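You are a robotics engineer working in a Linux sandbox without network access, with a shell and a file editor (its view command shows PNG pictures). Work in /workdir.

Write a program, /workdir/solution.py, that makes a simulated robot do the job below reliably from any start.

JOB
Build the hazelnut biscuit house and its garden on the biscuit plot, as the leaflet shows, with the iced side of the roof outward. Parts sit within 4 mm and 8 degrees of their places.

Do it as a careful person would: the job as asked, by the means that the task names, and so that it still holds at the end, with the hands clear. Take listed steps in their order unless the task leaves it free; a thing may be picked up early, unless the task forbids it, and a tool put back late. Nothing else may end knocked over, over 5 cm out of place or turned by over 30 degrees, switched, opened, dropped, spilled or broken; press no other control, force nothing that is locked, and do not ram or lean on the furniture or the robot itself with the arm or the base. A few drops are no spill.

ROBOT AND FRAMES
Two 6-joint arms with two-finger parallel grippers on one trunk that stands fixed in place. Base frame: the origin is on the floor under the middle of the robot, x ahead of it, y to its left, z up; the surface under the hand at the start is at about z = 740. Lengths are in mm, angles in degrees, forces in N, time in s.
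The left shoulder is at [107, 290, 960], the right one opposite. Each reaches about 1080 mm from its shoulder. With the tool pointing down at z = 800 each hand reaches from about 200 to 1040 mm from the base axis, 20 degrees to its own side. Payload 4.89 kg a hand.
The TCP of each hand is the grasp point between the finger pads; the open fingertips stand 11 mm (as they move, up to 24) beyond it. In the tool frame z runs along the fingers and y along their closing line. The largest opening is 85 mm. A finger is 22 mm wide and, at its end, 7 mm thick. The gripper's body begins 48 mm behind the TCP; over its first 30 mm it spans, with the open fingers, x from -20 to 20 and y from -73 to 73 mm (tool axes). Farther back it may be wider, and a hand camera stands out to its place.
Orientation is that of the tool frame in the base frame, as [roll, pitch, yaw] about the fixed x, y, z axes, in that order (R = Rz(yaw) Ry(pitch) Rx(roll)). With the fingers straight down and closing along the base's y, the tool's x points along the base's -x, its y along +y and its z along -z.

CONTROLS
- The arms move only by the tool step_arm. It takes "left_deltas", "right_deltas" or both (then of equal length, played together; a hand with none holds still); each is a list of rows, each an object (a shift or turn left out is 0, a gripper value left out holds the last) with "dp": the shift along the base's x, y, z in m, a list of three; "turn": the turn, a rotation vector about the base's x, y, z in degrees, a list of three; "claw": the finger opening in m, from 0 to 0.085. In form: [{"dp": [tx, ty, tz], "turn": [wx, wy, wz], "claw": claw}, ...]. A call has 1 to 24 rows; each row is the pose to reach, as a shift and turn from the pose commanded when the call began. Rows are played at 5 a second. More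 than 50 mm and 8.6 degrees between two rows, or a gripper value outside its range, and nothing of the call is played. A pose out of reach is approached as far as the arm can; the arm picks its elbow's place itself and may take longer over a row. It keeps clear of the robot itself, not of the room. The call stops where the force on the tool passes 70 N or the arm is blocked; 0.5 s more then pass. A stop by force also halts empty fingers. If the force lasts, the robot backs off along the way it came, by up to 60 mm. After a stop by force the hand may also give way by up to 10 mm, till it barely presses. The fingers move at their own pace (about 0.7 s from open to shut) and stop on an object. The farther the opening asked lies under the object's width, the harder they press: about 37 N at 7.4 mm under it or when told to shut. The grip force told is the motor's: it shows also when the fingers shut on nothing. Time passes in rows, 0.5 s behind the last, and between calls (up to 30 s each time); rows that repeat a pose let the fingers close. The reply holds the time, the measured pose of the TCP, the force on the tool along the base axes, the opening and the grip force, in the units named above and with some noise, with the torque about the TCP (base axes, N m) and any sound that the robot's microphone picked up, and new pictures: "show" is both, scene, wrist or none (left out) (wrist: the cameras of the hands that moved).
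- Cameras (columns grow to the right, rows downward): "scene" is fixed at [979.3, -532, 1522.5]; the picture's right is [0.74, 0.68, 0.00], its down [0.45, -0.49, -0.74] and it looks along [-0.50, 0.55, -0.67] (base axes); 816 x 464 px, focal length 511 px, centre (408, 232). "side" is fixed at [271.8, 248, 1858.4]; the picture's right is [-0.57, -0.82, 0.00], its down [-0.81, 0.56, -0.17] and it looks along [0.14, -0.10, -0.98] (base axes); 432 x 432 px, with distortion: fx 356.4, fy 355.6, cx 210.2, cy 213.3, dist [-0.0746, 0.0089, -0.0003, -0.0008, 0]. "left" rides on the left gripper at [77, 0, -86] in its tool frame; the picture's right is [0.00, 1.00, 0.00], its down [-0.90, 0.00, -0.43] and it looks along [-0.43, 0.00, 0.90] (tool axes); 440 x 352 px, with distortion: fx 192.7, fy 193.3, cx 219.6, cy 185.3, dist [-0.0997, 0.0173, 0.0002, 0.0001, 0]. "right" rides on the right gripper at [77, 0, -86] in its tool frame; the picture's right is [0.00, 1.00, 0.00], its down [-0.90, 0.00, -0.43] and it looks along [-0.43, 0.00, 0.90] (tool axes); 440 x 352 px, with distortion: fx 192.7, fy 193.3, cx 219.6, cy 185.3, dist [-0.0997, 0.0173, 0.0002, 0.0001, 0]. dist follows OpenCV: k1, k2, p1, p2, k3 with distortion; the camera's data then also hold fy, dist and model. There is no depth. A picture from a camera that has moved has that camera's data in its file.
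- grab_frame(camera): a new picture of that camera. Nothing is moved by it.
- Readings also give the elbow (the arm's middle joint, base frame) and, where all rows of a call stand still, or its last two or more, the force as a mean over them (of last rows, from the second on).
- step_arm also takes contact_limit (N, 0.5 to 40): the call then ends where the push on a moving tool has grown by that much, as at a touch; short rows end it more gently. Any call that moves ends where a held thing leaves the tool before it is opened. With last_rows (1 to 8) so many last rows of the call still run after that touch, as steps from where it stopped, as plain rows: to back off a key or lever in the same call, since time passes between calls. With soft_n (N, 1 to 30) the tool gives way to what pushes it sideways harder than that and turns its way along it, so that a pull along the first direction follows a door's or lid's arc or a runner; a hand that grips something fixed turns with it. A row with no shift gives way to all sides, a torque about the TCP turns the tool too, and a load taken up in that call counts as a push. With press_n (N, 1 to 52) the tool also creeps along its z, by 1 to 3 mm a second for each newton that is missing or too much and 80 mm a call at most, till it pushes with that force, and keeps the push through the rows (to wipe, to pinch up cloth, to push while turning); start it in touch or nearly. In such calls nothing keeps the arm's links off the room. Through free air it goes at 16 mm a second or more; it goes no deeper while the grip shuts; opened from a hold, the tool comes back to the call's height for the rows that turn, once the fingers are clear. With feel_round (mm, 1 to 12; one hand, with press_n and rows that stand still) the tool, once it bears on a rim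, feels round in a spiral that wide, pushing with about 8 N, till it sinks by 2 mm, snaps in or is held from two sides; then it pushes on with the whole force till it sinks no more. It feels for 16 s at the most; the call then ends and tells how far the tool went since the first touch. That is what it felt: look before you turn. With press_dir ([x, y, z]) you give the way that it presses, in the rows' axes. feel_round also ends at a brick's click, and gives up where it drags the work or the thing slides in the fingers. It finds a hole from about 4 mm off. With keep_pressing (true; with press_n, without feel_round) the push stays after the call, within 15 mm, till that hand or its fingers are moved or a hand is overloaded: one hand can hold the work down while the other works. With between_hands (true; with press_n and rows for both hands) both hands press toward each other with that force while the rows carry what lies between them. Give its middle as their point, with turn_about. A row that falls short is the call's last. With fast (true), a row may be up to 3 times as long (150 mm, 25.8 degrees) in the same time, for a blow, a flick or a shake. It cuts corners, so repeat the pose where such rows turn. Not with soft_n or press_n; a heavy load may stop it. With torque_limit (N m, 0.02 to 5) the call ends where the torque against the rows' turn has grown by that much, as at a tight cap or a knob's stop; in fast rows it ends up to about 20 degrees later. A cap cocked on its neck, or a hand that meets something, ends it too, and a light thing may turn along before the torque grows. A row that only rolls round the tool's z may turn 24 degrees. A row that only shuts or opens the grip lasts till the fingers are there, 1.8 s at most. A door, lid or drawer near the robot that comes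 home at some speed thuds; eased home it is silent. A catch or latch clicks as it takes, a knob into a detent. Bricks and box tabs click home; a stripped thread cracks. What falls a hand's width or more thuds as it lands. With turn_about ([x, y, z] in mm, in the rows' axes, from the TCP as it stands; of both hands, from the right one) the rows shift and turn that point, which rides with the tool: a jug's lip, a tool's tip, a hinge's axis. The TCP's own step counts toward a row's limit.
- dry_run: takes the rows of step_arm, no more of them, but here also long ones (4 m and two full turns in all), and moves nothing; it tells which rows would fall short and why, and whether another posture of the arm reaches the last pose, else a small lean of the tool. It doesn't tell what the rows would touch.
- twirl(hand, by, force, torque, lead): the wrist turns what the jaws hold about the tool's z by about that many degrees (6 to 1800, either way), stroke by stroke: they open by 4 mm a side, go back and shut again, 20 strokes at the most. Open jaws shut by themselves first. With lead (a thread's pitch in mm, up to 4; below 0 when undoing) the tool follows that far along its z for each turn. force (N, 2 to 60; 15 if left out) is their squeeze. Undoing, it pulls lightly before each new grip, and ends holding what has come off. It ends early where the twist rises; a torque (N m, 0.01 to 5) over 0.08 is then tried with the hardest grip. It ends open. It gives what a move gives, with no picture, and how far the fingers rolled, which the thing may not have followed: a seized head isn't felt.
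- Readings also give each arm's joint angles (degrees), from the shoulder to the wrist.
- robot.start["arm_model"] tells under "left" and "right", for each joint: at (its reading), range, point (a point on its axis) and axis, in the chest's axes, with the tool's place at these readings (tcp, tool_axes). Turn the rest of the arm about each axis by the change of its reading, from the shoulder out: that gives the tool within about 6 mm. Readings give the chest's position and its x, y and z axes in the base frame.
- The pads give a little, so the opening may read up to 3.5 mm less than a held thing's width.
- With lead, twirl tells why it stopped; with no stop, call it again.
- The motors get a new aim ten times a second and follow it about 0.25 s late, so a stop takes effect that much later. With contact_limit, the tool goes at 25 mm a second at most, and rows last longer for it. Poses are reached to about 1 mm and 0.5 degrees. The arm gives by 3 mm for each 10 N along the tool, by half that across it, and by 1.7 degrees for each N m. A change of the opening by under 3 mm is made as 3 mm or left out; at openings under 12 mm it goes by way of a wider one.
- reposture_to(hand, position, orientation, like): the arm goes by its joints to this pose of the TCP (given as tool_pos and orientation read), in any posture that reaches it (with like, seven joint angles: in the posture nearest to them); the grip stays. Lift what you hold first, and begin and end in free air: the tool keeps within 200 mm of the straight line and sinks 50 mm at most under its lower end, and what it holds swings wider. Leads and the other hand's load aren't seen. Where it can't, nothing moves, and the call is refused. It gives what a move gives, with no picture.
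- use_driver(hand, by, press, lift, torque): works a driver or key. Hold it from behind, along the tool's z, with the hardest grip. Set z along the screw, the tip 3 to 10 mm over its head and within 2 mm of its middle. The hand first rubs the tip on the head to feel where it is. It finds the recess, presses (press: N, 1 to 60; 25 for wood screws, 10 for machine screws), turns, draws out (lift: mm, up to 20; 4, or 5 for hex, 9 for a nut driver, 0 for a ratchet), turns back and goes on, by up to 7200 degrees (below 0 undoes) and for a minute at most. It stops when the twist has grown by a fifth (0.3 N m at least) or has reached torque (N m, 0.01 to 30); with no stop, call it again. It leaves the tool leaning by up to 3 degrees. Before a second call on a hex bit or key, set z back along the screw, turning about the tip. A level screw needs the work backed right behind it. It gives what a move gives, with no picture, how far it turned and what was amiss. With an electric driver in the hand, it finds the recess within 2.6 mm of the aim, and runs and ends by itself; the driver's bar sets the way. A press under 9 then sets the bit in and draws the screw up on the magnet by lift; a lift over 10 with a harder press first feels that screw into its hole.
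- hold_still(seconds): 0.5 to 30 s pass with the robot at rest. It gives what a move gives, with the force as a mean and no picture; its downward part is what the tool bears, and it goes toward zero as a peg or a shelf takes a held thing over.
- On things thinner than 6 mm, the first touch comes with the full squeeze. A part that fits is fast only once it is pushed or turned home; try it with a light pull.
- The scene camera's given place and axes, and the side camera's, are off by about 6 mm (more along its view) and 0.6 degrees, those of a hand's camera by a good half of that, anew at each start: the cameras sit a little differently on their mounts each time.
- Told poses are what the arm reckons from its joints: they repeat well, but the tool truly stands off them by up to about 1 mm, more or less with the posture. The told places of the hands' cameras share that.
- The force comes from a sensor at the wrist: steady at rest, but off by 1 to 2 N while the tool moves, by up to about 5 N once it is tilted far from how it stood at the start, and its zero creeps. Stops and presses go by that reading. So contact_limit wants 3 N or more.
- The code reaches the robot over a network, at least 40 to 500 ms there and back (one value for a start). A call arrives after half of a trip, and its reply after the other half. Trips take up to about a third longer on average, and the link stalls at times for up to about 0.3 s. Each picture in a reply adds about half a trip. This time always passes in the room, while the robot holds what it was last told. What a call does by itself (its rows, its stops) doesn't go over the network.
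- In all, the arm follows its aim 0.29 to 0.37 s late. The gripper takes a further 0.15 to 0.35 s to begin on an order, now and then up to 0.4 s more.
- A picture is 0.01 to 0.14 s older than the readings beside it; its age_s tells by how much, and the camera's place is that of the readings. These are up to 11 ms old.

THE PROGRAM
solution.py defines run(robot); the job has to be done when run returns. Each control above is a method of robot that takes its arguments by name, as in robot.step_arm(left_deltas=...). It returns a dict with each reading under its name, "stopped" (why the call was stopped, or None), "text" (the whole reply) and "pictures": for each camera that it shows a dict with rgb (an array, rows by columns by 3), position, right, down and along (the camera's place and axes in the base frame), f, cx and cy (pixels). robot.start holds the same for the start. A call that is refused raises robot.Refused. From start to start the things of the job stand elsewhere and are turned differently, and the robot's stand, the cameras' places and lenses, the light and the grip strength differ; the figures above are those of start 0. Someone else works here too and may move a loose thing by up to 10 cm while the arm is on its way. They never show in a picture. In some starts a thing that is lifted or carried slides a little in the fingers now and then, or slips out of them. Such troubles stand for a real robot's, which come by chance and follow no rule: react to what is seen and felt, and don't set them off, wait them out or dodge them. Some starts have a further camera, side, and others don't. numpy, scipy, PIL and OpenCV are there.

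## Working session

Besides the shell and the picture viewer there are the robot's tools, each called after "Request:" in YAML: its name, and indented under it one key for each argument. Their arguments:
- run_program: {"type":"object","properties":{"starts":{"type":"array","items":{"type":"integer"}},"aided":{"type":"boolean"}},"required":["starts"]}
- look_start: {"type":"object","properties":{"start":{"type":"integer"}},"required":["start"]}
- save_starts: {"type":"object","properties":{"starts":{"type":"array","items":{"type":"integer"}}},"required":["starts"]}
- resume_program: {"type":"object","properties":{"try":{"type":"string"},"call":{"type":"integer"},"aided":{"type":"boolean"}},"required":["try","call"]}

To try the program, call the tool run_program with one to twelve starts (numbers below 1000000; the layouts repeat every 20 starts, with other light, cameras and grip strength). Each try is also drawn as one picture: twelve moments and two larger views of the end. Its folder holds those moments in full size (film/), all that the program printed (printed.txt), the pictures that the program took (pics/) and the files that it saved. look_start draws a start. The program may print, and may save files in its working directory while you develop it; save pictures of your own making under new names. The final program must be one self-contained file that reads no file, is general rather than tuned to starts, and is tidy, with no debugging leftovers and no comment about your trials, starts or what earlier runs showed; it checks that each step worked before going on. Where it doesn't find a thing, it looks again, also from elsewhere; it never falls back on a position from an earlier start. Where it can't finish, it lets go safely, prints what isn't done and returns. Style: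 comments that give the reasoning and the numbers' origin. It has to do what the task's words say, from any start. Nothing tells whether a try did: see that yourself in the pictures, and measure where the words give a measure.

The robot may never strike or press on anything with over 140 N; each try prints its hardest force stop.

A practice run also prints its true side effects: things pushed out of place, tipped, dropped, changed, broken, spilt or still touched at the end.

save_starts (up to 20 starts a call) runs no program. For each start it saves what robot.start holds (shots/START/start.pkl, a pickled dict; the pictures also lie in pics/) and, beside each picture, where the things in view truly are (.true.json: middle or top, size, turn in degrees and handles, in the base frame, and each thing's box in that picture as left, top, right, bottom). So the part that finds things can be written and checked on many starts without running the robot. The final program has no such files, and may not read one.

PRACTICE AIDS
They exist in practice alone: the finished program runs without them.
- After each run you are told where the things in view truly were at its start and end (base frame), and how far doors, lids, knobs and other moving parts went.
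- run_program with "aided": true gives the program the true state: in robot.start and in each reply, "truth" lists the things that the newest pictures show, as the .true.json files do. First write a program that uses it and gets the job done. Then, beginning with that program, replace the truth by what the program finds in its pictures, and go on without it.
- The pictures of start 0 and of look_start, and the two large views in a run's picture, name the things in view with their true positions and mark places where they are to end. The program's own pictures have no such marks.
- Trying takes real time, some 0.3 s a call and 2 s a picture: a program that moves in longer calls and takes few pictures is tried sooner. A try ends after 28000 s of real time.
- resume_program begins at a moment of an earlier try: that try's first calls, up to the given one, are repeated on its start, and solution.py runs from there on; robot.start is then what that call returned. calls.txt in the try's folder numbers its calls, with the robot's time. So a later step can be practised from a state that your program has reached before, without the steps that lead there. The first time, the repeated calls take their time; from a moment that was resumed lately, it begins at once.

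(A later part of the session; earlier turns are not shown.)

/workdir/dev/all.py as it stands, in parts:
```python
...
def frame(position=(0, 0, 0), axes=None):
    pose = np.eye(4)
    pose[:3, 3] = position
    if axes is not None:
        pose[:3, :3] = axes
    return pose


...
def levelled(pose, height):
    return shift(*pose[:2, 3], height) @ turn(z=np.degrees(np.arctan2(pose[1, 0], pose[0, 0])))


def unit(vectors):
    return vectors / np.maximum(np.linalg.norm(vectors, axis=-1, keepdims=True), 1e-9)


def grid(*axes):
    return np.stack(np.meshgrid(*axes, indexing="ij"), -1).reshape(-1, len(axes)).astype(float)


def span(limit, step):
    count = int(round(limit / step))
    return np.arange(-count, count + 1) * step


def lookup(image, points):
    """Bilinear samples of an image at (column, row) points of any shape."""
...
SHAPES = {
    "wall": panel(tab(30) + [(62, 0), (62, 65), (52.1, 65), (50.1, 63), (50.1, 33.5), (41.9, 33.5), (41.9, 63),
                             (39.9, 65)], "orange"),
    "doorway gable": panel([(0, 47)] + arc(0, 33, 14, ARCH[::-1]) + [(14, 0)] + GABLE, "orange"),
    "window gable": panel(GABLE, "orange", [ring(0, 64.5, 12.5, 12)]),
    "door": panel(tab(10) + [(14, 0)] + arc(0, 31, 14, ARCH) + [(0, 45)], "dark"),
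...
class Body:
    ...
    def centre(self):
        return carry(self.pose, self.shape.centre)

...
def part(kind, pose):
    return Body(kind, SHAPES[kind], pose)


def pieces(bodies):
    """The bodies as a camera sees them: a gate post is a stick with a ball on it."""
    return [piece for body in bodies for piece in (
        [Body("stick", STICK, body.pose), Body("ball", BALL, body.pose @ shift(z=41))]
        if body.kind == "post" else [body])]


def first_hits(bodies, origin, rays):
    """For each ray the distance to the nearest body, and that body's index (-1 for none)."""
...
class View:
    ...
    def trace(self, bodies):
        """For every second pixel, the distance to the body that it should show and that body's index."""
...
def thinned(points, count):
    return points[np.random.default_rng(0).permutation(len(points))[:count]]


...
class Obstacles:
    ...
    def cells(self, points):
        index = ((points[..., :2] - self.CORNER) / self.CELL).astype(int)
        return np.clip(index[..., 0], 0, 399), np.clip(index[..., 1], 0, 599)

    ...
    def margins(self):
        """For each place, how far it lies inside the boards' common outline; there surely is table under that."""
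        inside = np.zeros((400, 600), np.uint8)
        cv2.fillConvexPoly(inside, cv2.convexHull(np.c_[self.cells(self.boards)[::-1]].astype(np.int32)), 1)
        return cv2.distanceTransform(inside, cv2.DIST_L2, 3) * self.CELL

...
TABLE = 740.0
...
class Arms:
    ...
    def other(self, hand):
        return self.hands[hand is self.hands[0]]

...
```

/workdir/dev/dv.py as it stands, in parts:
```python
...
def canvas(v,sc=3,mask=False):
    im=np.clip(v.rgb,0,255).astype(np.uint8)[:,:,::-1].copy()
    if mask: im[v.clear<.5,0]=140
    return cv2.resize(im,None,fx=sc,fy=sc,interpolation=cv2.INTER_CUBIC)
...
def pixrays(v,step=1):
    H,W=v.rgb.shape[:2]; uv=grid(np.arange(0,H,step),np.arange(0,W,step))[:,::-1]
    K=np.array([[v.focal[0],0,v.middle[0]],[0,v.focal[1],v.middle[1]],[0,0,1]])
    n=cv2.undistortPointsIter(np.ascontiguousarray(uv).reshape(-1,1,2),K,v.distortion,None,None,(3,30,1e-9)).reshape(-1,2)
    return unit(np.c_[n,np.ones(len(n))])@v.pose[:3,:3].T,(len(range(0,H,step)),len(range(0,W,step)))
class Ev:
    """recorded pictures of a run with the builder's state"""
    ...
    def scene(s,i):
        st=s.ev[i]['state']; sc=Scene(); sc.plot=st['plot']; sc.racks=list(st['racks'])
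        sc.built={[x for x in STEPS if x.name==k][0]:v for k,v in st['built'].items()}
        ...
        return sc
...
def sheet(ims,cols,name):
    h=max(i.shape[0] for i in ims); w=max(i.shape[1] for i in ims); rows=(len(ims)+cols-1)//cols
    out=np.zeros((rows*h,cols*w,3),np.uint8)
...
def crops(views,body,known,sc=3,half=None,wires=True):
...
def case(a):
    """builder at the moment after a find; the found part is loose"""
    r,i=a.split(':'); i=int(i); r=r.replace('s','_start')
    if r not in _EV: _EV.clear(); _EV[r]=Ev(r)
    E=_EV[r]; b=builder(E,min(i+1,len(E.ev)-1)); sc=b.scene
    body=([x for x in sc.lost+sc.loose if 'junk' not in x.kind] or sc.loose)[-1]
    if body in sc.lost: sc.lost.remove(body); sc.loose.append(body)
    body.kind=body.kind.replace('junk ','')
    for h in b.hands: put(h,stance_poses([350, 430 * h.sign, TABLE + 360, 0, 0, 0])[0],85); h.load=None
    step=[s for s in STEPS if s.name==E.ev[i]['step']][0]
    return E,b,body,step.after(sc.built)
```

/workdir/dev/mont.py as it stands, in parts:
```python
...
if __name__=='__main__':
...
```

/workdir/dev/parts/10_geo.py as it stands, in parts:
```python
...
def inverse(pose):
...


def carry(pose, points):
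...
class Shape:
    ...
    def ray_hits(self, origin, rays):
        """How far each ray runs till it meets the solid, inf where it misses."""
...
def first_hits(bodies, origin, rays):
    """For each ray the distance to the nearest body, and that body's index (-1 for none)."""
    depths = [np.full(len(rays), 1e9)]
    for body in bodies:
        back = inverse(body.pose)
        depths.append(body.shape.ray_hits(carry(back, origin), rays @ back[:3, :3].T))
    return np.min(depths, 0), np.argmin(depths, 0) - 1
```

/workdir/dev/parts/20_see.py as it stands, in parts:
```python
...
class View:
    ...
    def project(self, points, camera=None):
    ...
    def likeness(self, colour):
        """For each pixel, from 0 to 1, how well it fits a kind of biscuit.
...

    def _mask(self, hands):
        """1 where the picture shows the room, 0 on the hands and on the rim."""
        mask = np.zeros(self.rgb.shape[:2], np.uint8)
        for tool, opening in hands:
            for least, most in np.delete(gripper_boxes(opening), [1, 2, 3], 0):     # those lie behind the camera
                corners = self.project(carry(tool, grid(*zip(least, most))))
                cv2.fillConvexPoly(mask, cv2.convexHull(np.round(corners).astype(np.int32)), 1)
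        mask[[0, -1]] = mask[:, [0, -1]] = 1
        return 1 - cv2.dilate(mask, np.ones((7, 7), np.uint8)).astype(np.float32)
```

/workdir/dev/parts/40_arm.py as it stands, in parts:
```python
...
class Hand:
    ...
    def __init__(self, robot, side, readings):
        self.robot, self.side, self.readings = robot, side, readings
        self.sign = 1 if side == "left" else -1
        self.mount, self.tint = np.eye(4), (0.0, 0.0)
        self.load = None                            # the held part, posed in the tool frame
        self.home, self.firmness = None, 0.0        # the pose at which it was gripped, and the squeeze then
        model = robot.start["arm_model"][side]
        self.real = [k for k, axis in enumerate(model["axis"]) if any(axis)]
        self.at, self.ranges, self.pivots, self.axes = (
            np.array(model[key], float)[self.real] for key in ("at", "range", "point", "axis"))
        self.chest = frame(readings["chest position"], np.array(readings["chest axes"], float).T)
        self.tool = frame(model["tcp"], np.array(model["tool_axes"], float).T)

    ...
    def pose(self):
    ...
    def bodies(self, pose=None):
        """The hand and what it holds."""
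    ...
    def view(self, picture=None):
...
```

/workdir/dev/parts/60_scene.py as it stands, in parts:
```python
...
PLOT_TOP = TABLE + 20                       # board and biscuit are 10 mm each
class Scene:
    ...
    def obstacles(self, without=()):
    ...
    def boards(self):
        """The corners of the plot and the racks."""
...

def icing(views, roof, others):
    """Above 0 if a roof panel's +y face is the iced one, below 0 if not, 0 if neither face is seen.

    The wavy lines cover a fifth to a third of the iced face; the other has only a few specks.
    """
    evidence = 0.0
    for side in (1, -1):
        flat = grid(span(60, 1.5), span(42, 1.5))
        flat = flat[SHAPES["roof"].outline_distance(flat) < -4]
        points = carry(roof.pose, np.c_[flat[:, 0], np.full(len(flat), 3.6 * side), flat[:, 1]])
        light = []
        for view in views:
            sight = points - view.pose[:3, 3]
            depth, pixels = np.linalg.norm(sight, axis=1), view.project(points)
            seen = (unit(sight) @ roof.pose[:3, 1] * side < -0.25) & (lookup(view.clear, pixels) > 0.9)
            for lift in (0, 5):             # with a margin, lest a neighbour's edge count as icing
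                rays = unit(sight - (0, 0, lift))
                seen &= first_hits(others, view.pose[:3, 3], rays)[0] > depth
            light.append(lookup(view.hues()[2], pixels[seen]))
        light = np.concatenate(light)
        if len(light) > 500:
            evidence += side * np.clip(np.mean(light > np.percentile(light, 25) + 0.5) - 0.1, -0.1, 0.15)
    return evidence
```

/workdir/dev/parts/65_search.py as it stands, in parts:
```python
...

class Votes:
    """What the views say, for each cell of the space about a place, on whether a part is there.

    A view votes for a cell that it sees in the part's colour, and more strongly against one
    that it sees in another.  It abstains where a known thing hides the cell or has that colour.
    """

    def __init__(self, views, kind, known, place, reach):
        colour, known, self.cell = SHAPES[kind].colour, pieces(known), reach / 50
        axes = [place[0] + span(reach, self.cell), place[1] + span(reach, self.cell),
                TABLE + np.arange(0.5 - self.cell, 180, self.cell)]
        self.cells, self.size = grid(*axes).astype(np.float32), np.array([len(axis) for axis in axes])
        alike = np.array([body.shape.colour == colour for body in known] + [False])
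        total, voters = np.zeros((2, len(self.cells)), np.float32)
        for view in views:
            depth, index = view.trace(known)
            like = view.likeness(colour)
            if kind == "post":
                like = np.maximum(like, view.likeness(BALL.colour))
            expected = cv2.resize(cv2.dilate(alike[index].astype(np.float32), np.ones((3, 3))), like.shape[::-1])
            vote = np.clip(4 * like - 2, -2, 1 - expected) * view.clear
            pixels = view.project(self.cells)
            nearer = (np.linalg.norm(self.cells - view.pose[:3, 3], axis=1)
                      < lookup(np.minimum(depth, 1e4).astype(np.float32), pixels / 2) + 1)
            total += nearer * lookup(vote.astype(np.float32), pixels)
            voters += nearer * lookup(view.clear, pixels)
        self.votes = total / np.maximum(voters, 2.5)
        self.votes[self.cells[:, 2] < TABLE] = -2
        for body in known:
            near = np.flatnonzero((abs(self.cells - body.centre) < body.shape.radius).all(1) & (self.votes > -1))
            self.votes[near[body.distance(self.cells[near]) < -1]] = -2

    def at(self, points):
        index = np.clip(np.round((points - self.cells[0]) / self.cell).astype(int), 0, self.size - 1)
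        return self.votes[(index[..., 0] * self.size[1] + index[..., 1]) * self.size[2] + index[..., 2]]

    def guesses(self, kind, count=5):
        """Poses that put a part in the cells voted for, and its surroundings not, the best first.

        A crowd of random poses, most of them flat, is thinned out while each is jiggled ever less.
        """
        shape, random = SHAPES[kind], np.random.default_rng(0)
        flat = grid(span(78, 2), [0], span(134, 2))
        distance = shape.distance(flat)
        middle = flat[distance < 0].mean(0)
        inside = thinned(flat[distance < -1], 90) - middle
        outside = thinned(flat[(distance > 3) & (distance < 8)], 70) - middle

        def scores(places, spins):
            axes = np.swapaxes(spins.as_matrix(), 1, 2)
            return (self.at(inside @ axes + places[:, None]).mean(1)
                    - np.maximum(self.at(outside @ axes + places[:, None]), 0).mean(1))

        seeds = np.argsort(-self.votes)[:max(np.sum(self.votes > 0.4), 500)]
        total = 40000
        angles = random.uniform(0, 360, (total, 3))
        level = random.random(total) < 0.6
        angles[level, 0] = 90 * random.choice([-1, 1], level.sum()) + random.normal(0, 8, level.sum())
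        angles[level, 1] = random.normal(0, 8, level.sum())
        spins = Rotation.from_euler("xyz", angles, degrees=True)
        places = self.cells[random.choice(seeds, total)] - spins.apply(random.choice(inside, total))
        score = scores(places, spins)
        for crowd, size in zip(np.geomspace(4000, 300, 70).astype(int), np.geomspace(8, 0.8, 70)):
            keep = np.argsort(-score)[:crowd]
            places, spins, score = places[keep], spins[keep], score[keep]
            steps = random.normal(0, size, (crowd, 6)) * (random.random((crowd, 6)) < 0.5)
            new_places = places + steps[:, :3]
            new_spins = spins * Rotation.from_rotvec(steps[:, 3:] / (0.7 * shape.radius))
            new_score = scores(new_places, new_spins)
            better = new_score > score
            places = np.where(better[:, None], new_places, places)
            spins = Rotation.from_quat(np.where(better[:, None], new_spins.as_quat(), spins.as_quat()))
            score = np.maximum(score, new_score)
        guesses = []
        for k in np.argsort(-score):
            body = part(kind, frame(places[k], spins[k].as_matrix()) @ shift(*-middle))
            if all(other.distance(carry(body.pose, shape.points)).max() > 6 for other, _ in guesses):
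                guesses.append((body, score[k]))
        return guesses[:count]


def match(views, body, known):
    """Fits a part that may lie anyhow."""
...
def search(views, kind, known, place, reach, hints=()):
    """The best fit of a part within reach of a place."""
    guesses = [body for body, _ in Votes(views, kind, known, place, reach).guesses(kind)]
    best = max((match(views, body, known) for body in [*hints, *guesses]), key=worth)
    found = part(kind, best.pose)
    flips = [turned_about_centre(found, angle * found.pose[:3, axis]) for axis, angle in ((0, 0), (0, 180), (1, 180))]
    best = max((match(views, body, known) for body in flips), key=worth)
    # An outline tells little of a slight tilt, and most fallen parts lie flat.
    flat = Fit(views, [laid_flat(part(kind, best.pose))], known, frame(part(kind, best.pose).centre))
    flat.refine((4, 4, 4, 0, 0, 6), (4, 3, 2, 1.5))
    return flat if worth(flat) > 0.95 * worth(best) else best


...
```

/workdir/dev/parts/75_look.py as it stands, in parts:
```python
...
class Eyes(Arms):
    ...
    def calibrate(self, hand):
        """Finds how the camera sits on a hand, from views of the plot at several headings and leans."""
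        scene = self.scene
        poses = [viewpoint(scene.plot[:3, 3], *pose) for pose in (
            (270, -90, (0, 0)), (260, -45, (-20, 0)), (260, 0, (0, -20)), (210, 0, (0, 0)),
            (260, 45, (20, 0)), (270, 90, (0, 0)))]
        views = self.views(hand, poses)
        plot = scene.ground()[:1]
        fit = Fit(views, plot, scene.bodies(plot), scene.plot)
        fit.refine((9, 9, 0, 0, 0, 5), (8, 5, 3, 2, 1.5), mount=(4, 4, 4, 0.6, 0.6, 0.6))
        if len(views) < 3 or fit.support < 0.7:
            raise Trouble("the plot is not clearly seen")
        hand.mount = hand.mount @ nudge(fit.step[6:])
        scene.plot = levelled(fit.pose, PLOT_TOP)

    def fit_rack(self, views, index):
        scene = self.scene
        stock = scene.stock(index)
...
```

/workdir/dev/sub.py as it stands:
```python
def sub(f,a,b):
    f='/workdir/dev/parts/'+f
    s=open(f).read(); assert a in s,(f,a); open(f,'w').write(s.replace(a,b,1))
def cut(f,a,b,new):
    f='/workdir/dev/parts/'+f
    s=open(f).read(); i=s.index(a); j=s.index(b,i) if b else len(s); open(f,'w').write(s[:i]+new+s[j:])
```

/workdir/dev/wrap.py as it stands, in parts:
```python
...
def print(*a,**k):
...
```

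View /workdir/v/a.png

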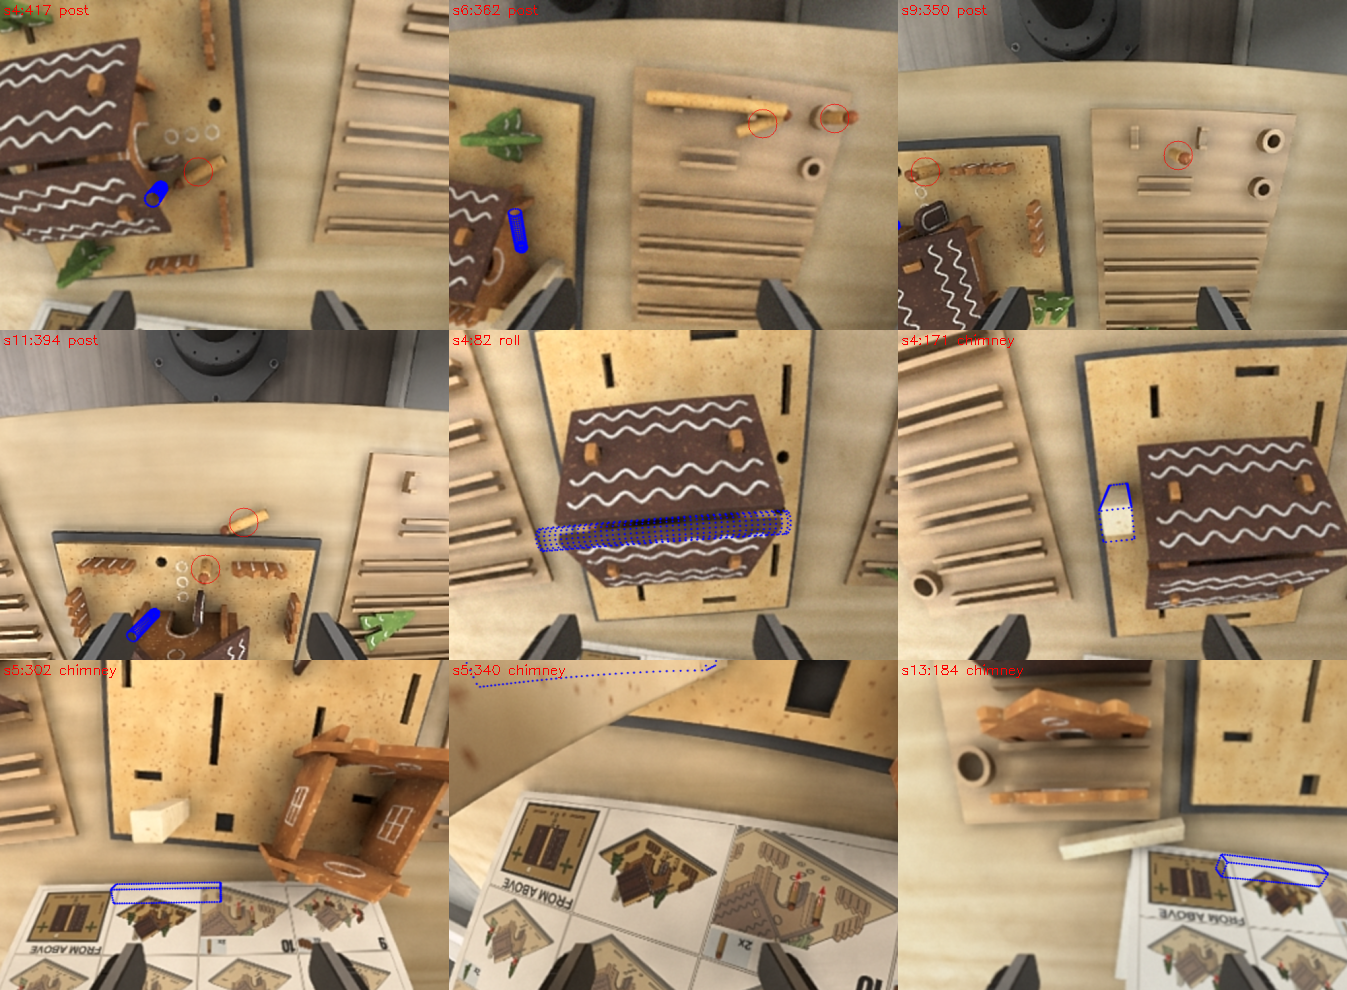

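```bash
cd /workdir/dev; cat > t.py <<'E'
from sub import *
sub('75_look.py','''        scene.plot = levelled(fit.pose, PLOT_TOP)

    def fit_rack''','''        scene.plot = levelled(fit.pose, PLOT_TOP)
        hand.tint = hand.tint + colour_cast(views, scene.bodies())

    def fit_rack''')
sub('60_scene.py','''def icing(''','''def colour_cast(views, bodies):
    """How far a camera's red and blue are off, by the racks' wood, which on average is (0.045, -0.015)."""
    wood = np.array([body.kind == "rack" for body in bodies] + [False])
    hues = np.concatenate([np.stack(view.hues()[:2], -1)[::2, ::2][
        wood[list(view.trace(bodies))[1]] & (view.clear[::2, ::2] > 0)] for view in views])
    return np.median(hues, 0) - (0.045, -0.015) if len(hues) > 500 else np.zeros(2)


def icing(''')
sub('40_arm.py','np.eye(4), (0.0, 0.0)','np.eye(4), np.zeros(2)')
E
python3 t.py
cat >> dv.py <<'E'
def retint(E):
    """sets the tints in an older recording"""
    if np.any(E.ev[-1]['state']['tints']): return E
    T=[]
    for h in ('right','left'):
        js=[j for j,e in enumerate(E.ev[:20]) if 'calibrate' in e['by'] and e['cam']==h]
        T.append(colour_cast([E.view(j) for j in js],E.scene(min(20,len(E.ev)-1)).bodies()))
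    for e in E.ev: e['state']['tints']=T
    return E
E
sed -i 's/_EV\[r\]=Ev(r)/_EV[r]=retint(Ev(r))/' dv.py
cat > t.py <<'E'
from dv import *
C=collections.defaultdict(list)
for r in sorted(glob.glob('/workdir/runs/018*'))+sorted(glob.glob('/workdir/runs/021*')):
    E=retint(Ev(r.split('/')[-1])); D=collections.defaultdict(list)
    for j,e in enumerate(E.ev):
        if not ('survey' in e['by'] or 'survey_rack' in e['by'] or 'calibrate' in e['by'] or 'look_about' in e['by']): continue
        v=E.view(j); sc=E.scene(max(j,16)); bs=pieces(sc.bodies()); d,ix=v.trace(bs); cl=v.clear[::2,::2]>0
        H=np.stack(v.hues(),-1)[::2,::2]; kinds=np.array([b.kind for b in bs]+['none'])[ix]
        rays,sh=pixrays(v,2); o=v.pose[:3,3]; P=(o+rays*((740-o[2])/np.minimum(rays[:,2:],-1e-3))).reshape(*sh,3); B=sc.boards(); ob=sc.obstacles()
        kinds[(kinds=='none')&(ob.margins()[ob.cells(P)]>0)]='table'
        kinds[(kinds=='none')&(P[...,0]>ob.far+40)&(P[...,0]<ob.far+200)&(abs(P[...,1]-sc.plot[1,3])<80)]='leaf'
        for k in ('chimney','roll','stick','ball','plot','table','leaf','rack','wall'):
            m=(kinds==k)&cl
            if k not in('ball','stick','roll'): m=cv2.erode(m.astype(np.uint8),np.ones((3,3)))>0
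            D[k].append(H[m])
    for k in D:
        x=np.concatenate(D[k])
        if len(x)>10: C[k].append(thinned(x,1500))
ims=[]
for (a,b,ra,rb) in ((0,1,(-.3,.5),(-.55,.35)),(2,1,(-1.3,.6),(-.55,.35))):
    im=np.full((450,450,3),255,np.uint8)
    for k,col in dict(leaf=(200,200,200),table=(120,200,120),rack=(200,200,120),plot=(0,200,255),wall=(0,0,150),chimney=(255,0,0),roll=(0,0,0),stick=(200,0,200),ball=(0,0,255)).items():
        x=thinned(np.concatenate(C[k]),2500 if k!='ball' else 500); print(k,np.percentile(x,[10,50,90],axis=0).T.round(2).tolist()) if a==0 else 0
        for p in x: cv2.circle(im,(int((p[a]-ra[0])/(ra[1]-ra[0])*450),int(450-(p[b]-rb[0])/(rb[1]-rb[0])*450)),1,col,-1)
    ims.append(im)
sheet(ims,2,'a')
E
python3 t.py
```

```text
leaf [[-0.11, -0.04, 0.03], [-0.01, 0.09, 0.19], [-0.42, -0.07, 0.18]]
table [[-0.03, -0.01, 0.01], [-0.03, 0.01, 0.04], [-0.31, -0.1, 0.03]]
rack [[0.0, 0.05, 0.09], [-0.09, -0.03, 0.06], [-0.73, -0.31, -0.02]]
plot [[0.01, 0.04, 0.07], [-0.16, -0.12, -0.09], [-0.08, 0.0, 0.08]]
wall [[0.14, 0.28, 0.33], [-0.31, -0.24, -0.03], [-1.08, -0.78, -0.3]]
chimney [[-0.12, -0.02, 0.0], [0.0, 0.03, 0.17], [-0.2, -0.02, 0.23]]
roll [[0.04, 0.09, 0.14], [-0.27, -0.21, -0.11], [-0.45, -0.03, 0.15]]
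stick [[0.07, 0.14, 0.19], [-0.31, -0.23, -0.08], [-0.57, -0.35, -0.18]]
ball [[0.13, 0.31, 0.4], [-0.27, -0.18, -0.07], [-0.79, -0.53, -0.27]]
```

View /workdir/v/a.png

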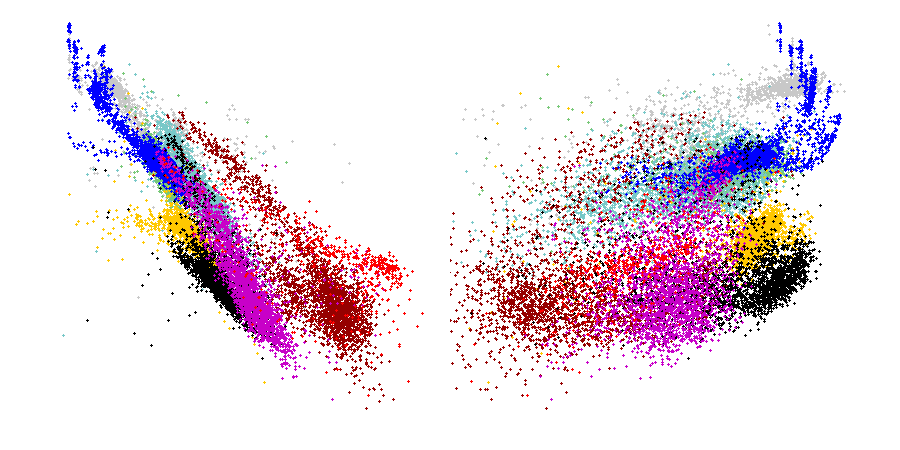

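```bash
cd /workdir/dev; cat > t.py <<'E'
from sub import *
sub('10_geo.py','''    depths = [np.full(len(rays), 1e9)]
    for body in bodies:
        back = inverse(body.pose)
        depths.append(body.shape.ray_hits(carry(back, origin), rays @ back[:3, :3].T))
    return np.min(depths, 0), np.argmin(depths, 0) - 1
''','''    depths = np.full((len(bodies) + 1, len(rays)), 1e9)
    for body, depth in zip(bodies, depths[1:]):
        sight = body.centre - origin
        near = np.flatnonzero((rays @ sight) ** 2 > sight @ sight - body.shape.radius ** 2)
        if len(near):
            back = inverse(body.pose)
            depth[near] = body.shape.ray_hits(carry(back, origin), rays[near] @ back[:3, :3].T)
    return depths.min(0), depths.argmin(0) - 1
''')
sub('20_see.py','''    def _mask(self''','''    def paper(self):
        """1 on the leaflet, whose print has all the parts' colours: the hull of each large white patch."""
        _, blue, light = self.hues()
        white = cv2.morphologyEx(np.uint8((blue > 0.11) & (light > -0.6) & (self.clear > 0)), cv2.MORPH_CLOSE,
                                 np.ones((5, 5)))
        mask = np.zeros_like(self.clear)
        for patch in cv2.findContours(white, cv2.RETR_EXTERNAL, cv2.CHAIN_APPROX_SIMPLE)[0]:
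            hull = cv2.convexHull(patch)
            if min(cv2.minAreaRect(hull)[1]) > 36:  # twice as wide as the chimney in a close view
                cv2.fillConvexPoly(mask, hull, 1)
        return cv2.dilate(mask, np.ones((5, 5)))

    def _mask(self''')
E
python3 t.py; cat > t.py <<'E'
from dv import *
ims=[]
for a,js in (('022s5:302',(294,297,300)),('022s13:184',(176,179,183)),('022s5:340',(336,339)),('022s4:171',(163,168)),('022s11:394',(386,388))):
    E,b,body,step=case(a)
    for j in js:
        v=E.view(j); im=canvas(v,1); m=v.paper()>0; im[m,2]//=2; im=im[:270]
        l=cv2.cvtColor((v.likeness(body.shape.colour)*255).astype(np.uint8),cv2.COLOR_GRAY2BGR)[:270]
        ims+=[cv2.resize(x,None,fx=.55,fy=.55,interpolation=cv2.INTER_AREA) for x in (im,l)]
sheet(ims,6,'a')
E
python3 t.py
```

```text
(no output)
```

View /workdir/v/a.png

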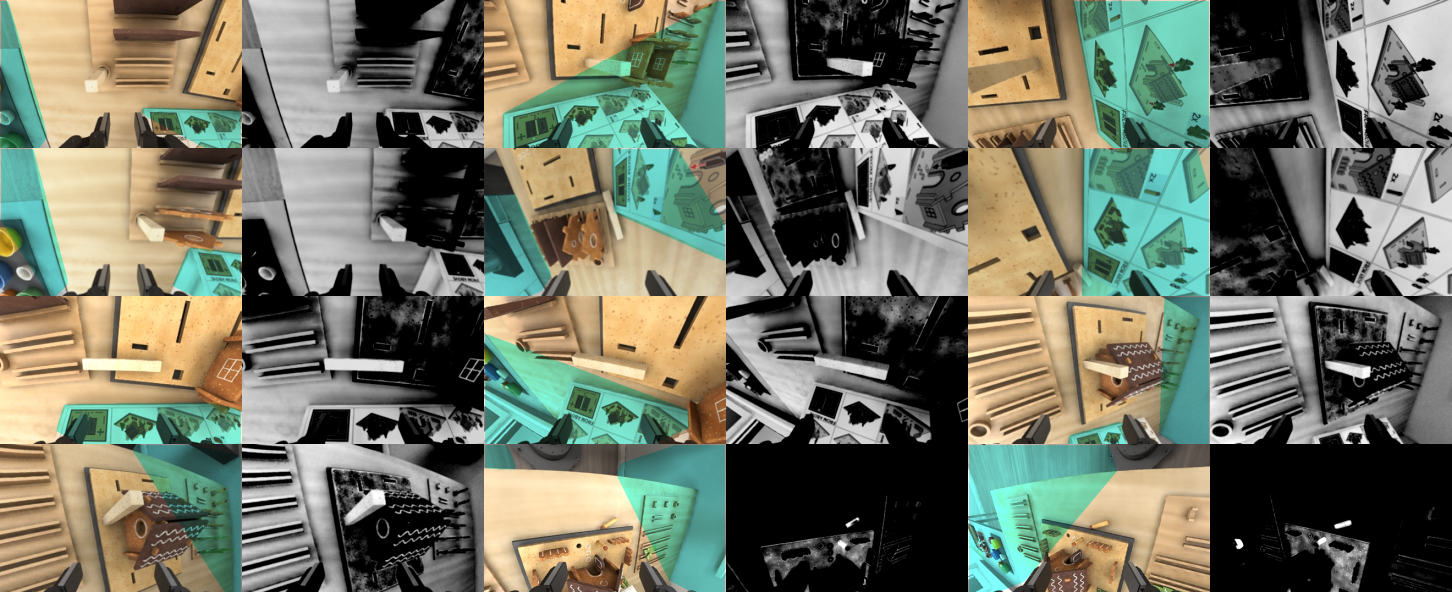

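```bash
cd /workdir/dev; cat > t.py <<'E'
from sub import *
cut('20_see.py','    def paper(self','    def _mask(self','''    def paper(self):
        """1 on the leaflet, whose print has all the parts' colours: large white patches with what they enclose."""
        _, blue, light = self.hues()
        white = cv2.dilate(np.uint8((blue > 0.11) & (light > -0.6) & (self.clear > 0)), np.ones((5, 5)))
        mask = np.zeros_like(self.clear)
        for patch in cv2.findContours(white, cv2.RETR_EXTERNAL, cv2.CHAIN_APPROX_SIMPLE)[0]:
            if min(cv2.minAreaRect(patch)[1]) > 40:     # twice as wide as the chimney in a close view
                cv2.fillPoly(mask, [patch], 1)
        return mask

    def edginess(self):
        """For each pixel, from 0 to 1, how near it lies to a sharp step in colour."""
        smooth = cv2.GaussianBlur(self.rgb, (0, 0), 1.0)
        slope = np.linalg.norm(np.concatenate(np.gradient(smooth, axis=(0, 1)), 2), axis=2)
        return cv2.GaussianBlur(np.clip((slope - 3) / 6, 0, 1), (0, 0), 1.0)

''')
cut('65_search.py','class Votes','    def at(self','''class Votes:
    """What the views say, for each cell of the space about a place, on whether a part is there.

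    A view votes for a cell that it sees in the part's colour, and more strongly against one
    that it sees in another.  It abstains where a known thing hides the cell or has that colour.
    The chimney has the wood's colour, so for it the votes go to edges that nothing known explains.
    """

    def __init__(self, views, kind, known, place, reach):
        self.kind, self.cell, known = kind, reach / 50, pieces(known)
        axes = [place[0] + span(reach, self.cell), place[1] + span(reach, self.cell),
                TABLE + np.arange(0.5 - self.cell, 180, self.cell)]
        self.cells, self.size = grid(*axes).astype(np.float32), np.array([len(axis) for axis in axes])
        total, voters = np.zeros((2, len(self.cells)), np.float32)
        for view in views:
            depth, index = view.trace(known)
            counts = view.clear * (1 - view.paper())
            pixels = view.project(self.cells)
            nearer = (np.linalg.norm(self.cells - view.pose[:3, 3], axis=1)
                      < lookup(np.minimum(depth, 1e4).astype(np.float32), pixels / 2) + 1)
            total += nearer * lookup(np.float32(self.ballot(view, known, index) * counts), pixels)
            voters += nearer * lookup(counts, pixels)
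        self.votes = total / np.maximum(voters, 2.5)
        self.votes[self.cells[:, 2] < TABLE - 1] = -2
        for body in known:
            near = np.flatnonzero((abs(self.cells - body.centre) < body.shape.radius).all(1) & (self.votes > -1))
            self.votes[near[body.distance(self.cells[near]) < -1.5]] = -2

    def ballot(self, view, known, index):
        """One view's vote for each of its pixels; `index` tells which known thing each should show."""
        def spread(mask):
            return cv2.resize(cv2.dilate(np.float32(mask), np.ones((3, 3))), view.clear.shape[::-1])

        colours = np.array([body.shape.colour for body in known] + [None], object)[index]
        if self.kind == "chimney":
            rims = np.hypot(*np.gradient(index)) > 0
            return view.edginess() * (1 - spread(rims | ~np.isin(colours, ["biscuit", None])))
        votes = [np.clip(4 * view.likeness(piece.shape.colour) - 2, -2, 1 - spread(colours == piece.shape.colour))
                 for piece in pieces([part(self.kind, np.eye(4))])]
        return np.max(votes, 0)

''')
cut('65_search.py','    def guesses(self','        def scores(','''    def guesses(self, count=6):
        """Poses that put the part in the cells voted for, and its surroundings not, the best first.

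        A crowd of random poses, most of them flat or upright, is thinned out while each is jiggled ever less.
        """
        shape, random = SHAPES[self.kind], np.random.default_rng(0)
        flat = grid(span(78, 2), [0], span(134, 2))
        distance = shape.distance(flat)
        middle = flat[distance < 0].mean(0)
        inside = thinned(flat[distance < -1], 90) - middle
        outside = thinned(flat[(distance > 3) & (distance < 8)], 70) - middle
        if self.kind == "chimney":
            inside = thinned(shape.points, 110) - middle
            outside = inside[:50] * (1.9, 1.9, 1.1)

''')
sub('65_search.py','''        level = random.random(total) < 0.6
        angles[level, 0] = 90 * random.choice([-1, 1], level.sum()) + random.normal(0, 8, level.sum())
        angles[level, 1] = random.normal(0, 8, level.sum())
        spins = Rotation.from_euler("xyz", angles, degrees=True)
''','''        resting = np.c_[random.choice([-90, 0, 90], 28000), np.zeros(28000)]
        angles[:len(resting), :2] = resting + random.normal(0, 8, resting.shape)
        spins = Rotation.from_euler("xyz", angles, degrees=True)
''')
sub('65_search.py','''body = part(kind, frame(places[k]''','''body = part(self.kind, frame(places[k]''')
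sub('65_search.py','''            if all(other.distance(carry(body.pose, shape.points)).max() > 6 for other, _ in guesses):
                guesses.append((body, score[k]))
        return guesses[:count]''','''            if all(other.distance(carry(body.pose, shape.points)).max() > 6 for other in guesses):
                guesses.append(body)
            if len(guesses) == count:
                break
        return guesses''')
sub('65_search.py','''    guesses = [body for body, _ in Votes(views, kind, known, place, reach).guesses(kind)]
''','''    guesses = Votes(views, kind, known, place, reach).guesses()
''')
E
python3 t.py; cat > bs.py <<'E'
# bs.py case... : search again in the recorded first-round views of a find
from dv import *
def findviews(E,i):
    j=i
    while 'find' in E.ev[j-1]['by'] and E.ev[j-1]['step']==E.ev[i]['step'] and i-j<9: j-=1
    return j,[E.view(k) for k in range(j,min(j+5,i+1))]
def fill(views,body,known):
    out=[]
    for p in pieces([body]):
        P=carry(p.pose,p.shape.core); L=[]
        for v in views:
            s=P-v.pose[:3,3]; px=v.project(P); m=(first_hits(known,v.pose[:3,3],unit(s))[0]>np.linalg.norm(s,axis=1))&(lookup(v.clear,px)>.9)
            L.append(lookup(v.likeness(p.shape.colour),px)[m])
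        L=np.concatenate(L); out.append(L.mean() if len(L) else 0)
    return np.array(out)
if __name__=='__main__':
  ims=[]
  for a in sys.argv[1:]:
    E,b,body,step=case(a); j,vs=findviews(E,int(a.split(':')[1])); sc=E.scene(j); lost=sc.lost[-1]; known=sc.bodies(); t=time.time()
    G=Votes(vs,lost.kind,known,lost.centre[:2],170).guesses(); F=[match(vs,g,known) for g in [lost]+G]
    print(a,lost.kind,len(vs),'%.0fs'%(time.time()-t),' | '.join('%s %.2f/%.0f f%s'%(part(lost.kind,f.pose).centre.round(),f.support,f.seen,fill(vs,part(lost.kind,f.pose),known)) for f in sorted(F,key=worth)[::-1][:3]))
    best=part(lost.kind,max(F,key=worth).pose); ims+=crops(vs[:1]+vs[2:3],best,known,2,half=130)
  sheet([cv2.resize(x,(200,200),interpolation=cv2.INTER_AREA) for x in ims],6,'a')
E
python3 bs.py 022s4:417 022s6:362 022s9:350 022s11:394 022s4:82 022s4:161 022s4:171 022s5:302 022s5:340 022s5:355 022s13:184 022s13:198
```

```text
022s4:417 post 5 3s [565. -11. 766.] 0.74/145 f[0.89 0.99] | [565. -11. 766.] 0.71/145 f[0.89 0.99] | [565. -10. 769.] 0.65/140 f[0.9  0.98]
022s6:362 post 5 3s [388. 371. 754.] 0.83/137 f[0.86 0.96] | [387. 371. 755.] 0.81/135 f[0.85 0.94] | [387. 371. 755.] 0.80/134 f[0.85 0.93]
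022s9:350 post 5 3s [386. 213. 777.] 0.91/169 f[0.74 1.  ] | [386. 213. 776.] 0.91/170 f[0.75 1.  ] | [386. 213. 777.] 0.89/169 f[0.74 1.  ]
022s11:394 post 5 3s [469.  41. 746.] 0.91/164 f[0.84 0.87] | [466.  51. 746.] 0.67/166 f[0.84 0.  ] | [469.  43. 745.] 0.63/163 f[0.7 0. ]
022s4:82 roll 5 3s [ 536. -108.  903.] 0.57/444 f[0.04] | [ 563. -336.  911.] 0.64/96 f[0.16] | [ 562. -269.  974.] 0.49/66 f[0.1]
022s4:161 chimney 5 4s [ 512. -194.  825.] 0.67/284 f[0.64] | [ 454. -355.  760.] 0.57/250 f[0.57] | [ 399. -382.  760.] 0.46/203 f[0.48]
022s4:171 chimney 5 3s [ 512. -194.  825.] 0.71/284 f[0.63] | [ 453. -374.  759.] 0.45/172 f[0.57] | [ 455. -282.  755.] 0.38/350 f[0.5]
022s5:302 chimney 5 3s [ 895. -162.  750.] 0.46/330 f[0.3] | [ 897. -160.  754.] 0.44/325 f[0.33] | [ 869. -192.  799.] 0.45/231 f[0.24]
022s5:340 chimney 5 3s [ 865. -181.  754.] 0.62/411 f[0.67] | [769.  43. 779.] 0.49/112 f[0.04] | [926. -82. 841.] 0.39/228 f[0.53]
022s5:355 chimney 5 3s [889. -13. 771.] 0.53/204 f[0.28] | [894. -19. 776.] 0.46/193 f[0.36] | [ 963. -198.  854.] 0.48/137 f[0.43]
022s13:184 chimney 5 3s [ 771. -306.  750.] 0.93/297 f[0.64] | [ 771. -306.  750.] 0.93/297 f[0.64] | [ 771. -306.  750.] 0.93/297 f[0.64]
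022s13:198 chimney 5 3s [ 805. -132.  753.] 0.65/431 f[0.67] | [ 775. -311.  762.] 0.53/244 f[0.71] | [ 772. -353.  758.] 0.34/209 f[0.67]
```

View /workdir/v/a.png

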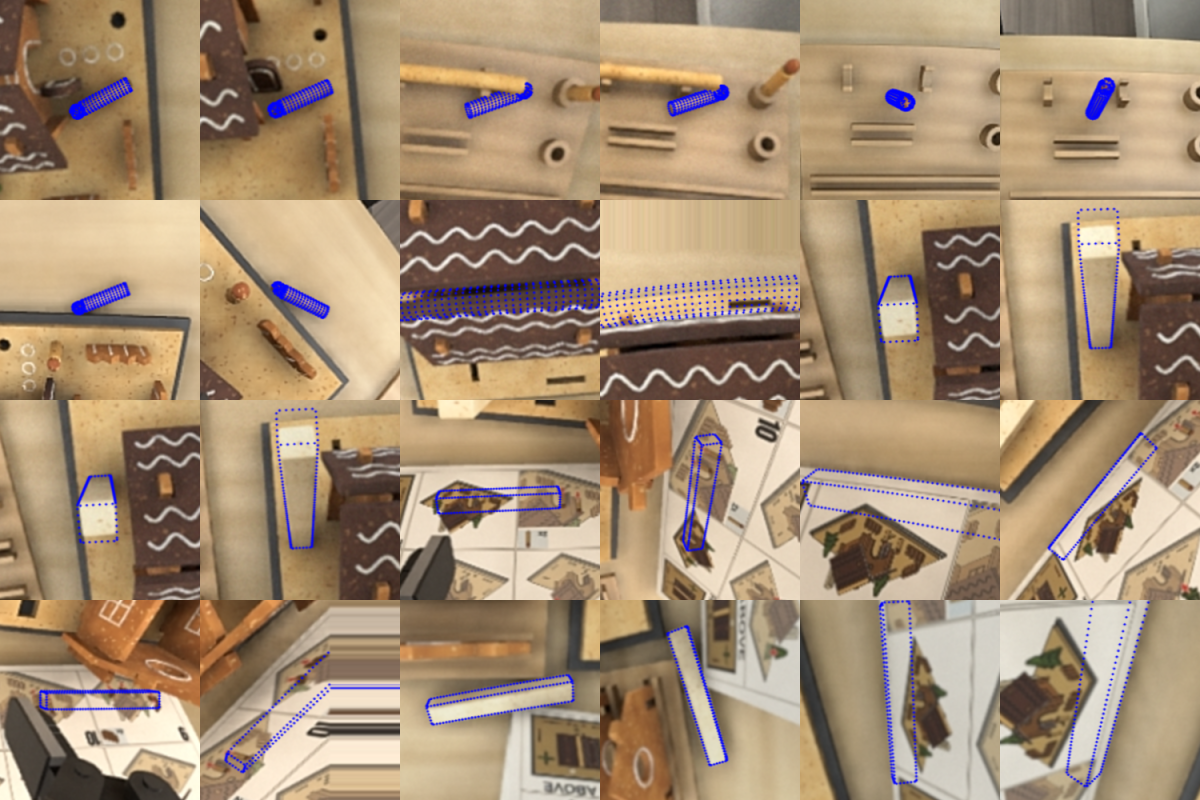

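```bash
cd /workdir; ls; ls dev dev/parts; wc -l dev/parts/*.py; cat dev/mk.sh
```

```text
__pycache__
dev
pics
runs
shots
solution.py
start0
v
dev:
AB1.pkl
all.py
ba.py
bs.py
cal.py
col.pkl
cs.py
door3.pkl
dv.py
ex_grip.py
extra.py
gal.py
gal2.py
gal3.py
geo.py
gr.py
gr2.py
lay.py
leaf.py
lg.sh
lib.py
m1.pkl
mk.sh
mm.pkl
mont.py
nt.py
ortho.py
parts
pf.py
q1.pkl
rect.py
show.py
sm.py
sub.py
t.py
t1.py
t10.py
t2.py
t3.py
t4.py
t5.py
t6.py
t7.py
t8.out
t8.py
t9.py
why.py
wrap.py

dev/parts:
10_geo.py
20_see.py
25_fit.py
30_world.py
40_arm.py
50_plan.py
60_scene.py
65_search.py
70_move.py
75_look.py
78_choose.py
80_build.py
   270 dev/parts/10_geo.py
   134 dev/parts/20_see.py
   152 dev/parts/25_fit.py
   116 dev/parts/30_world.py
   226 dev/parts/40_arm.py
   305 dev/parts/50_plan.py
   104 dev/parts/60_scene.py
   153 dev/parts/65_search.py
    62 dev/parts/70_move.py
   245 dev/parts/75_look.py
   153 dev/parts/78_choose.py
   264 dev/parts/80_build.py
  2184 total
#!/bin/bash
# mk.sh dev [extra file]: program + logging wrapper ; mk.sh : the program alone
cd /workdir/dev
if [ "$1" = dev ]; then (cat parts/*.py; sed "/^#EXTRA/r ${2:-/dev/null}" wrap.py) > ../solution.py; else cat parts/*.py > ../solution.py; fi
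python3 -m py_compile ../solution.py && wc -l ../solution.py
```

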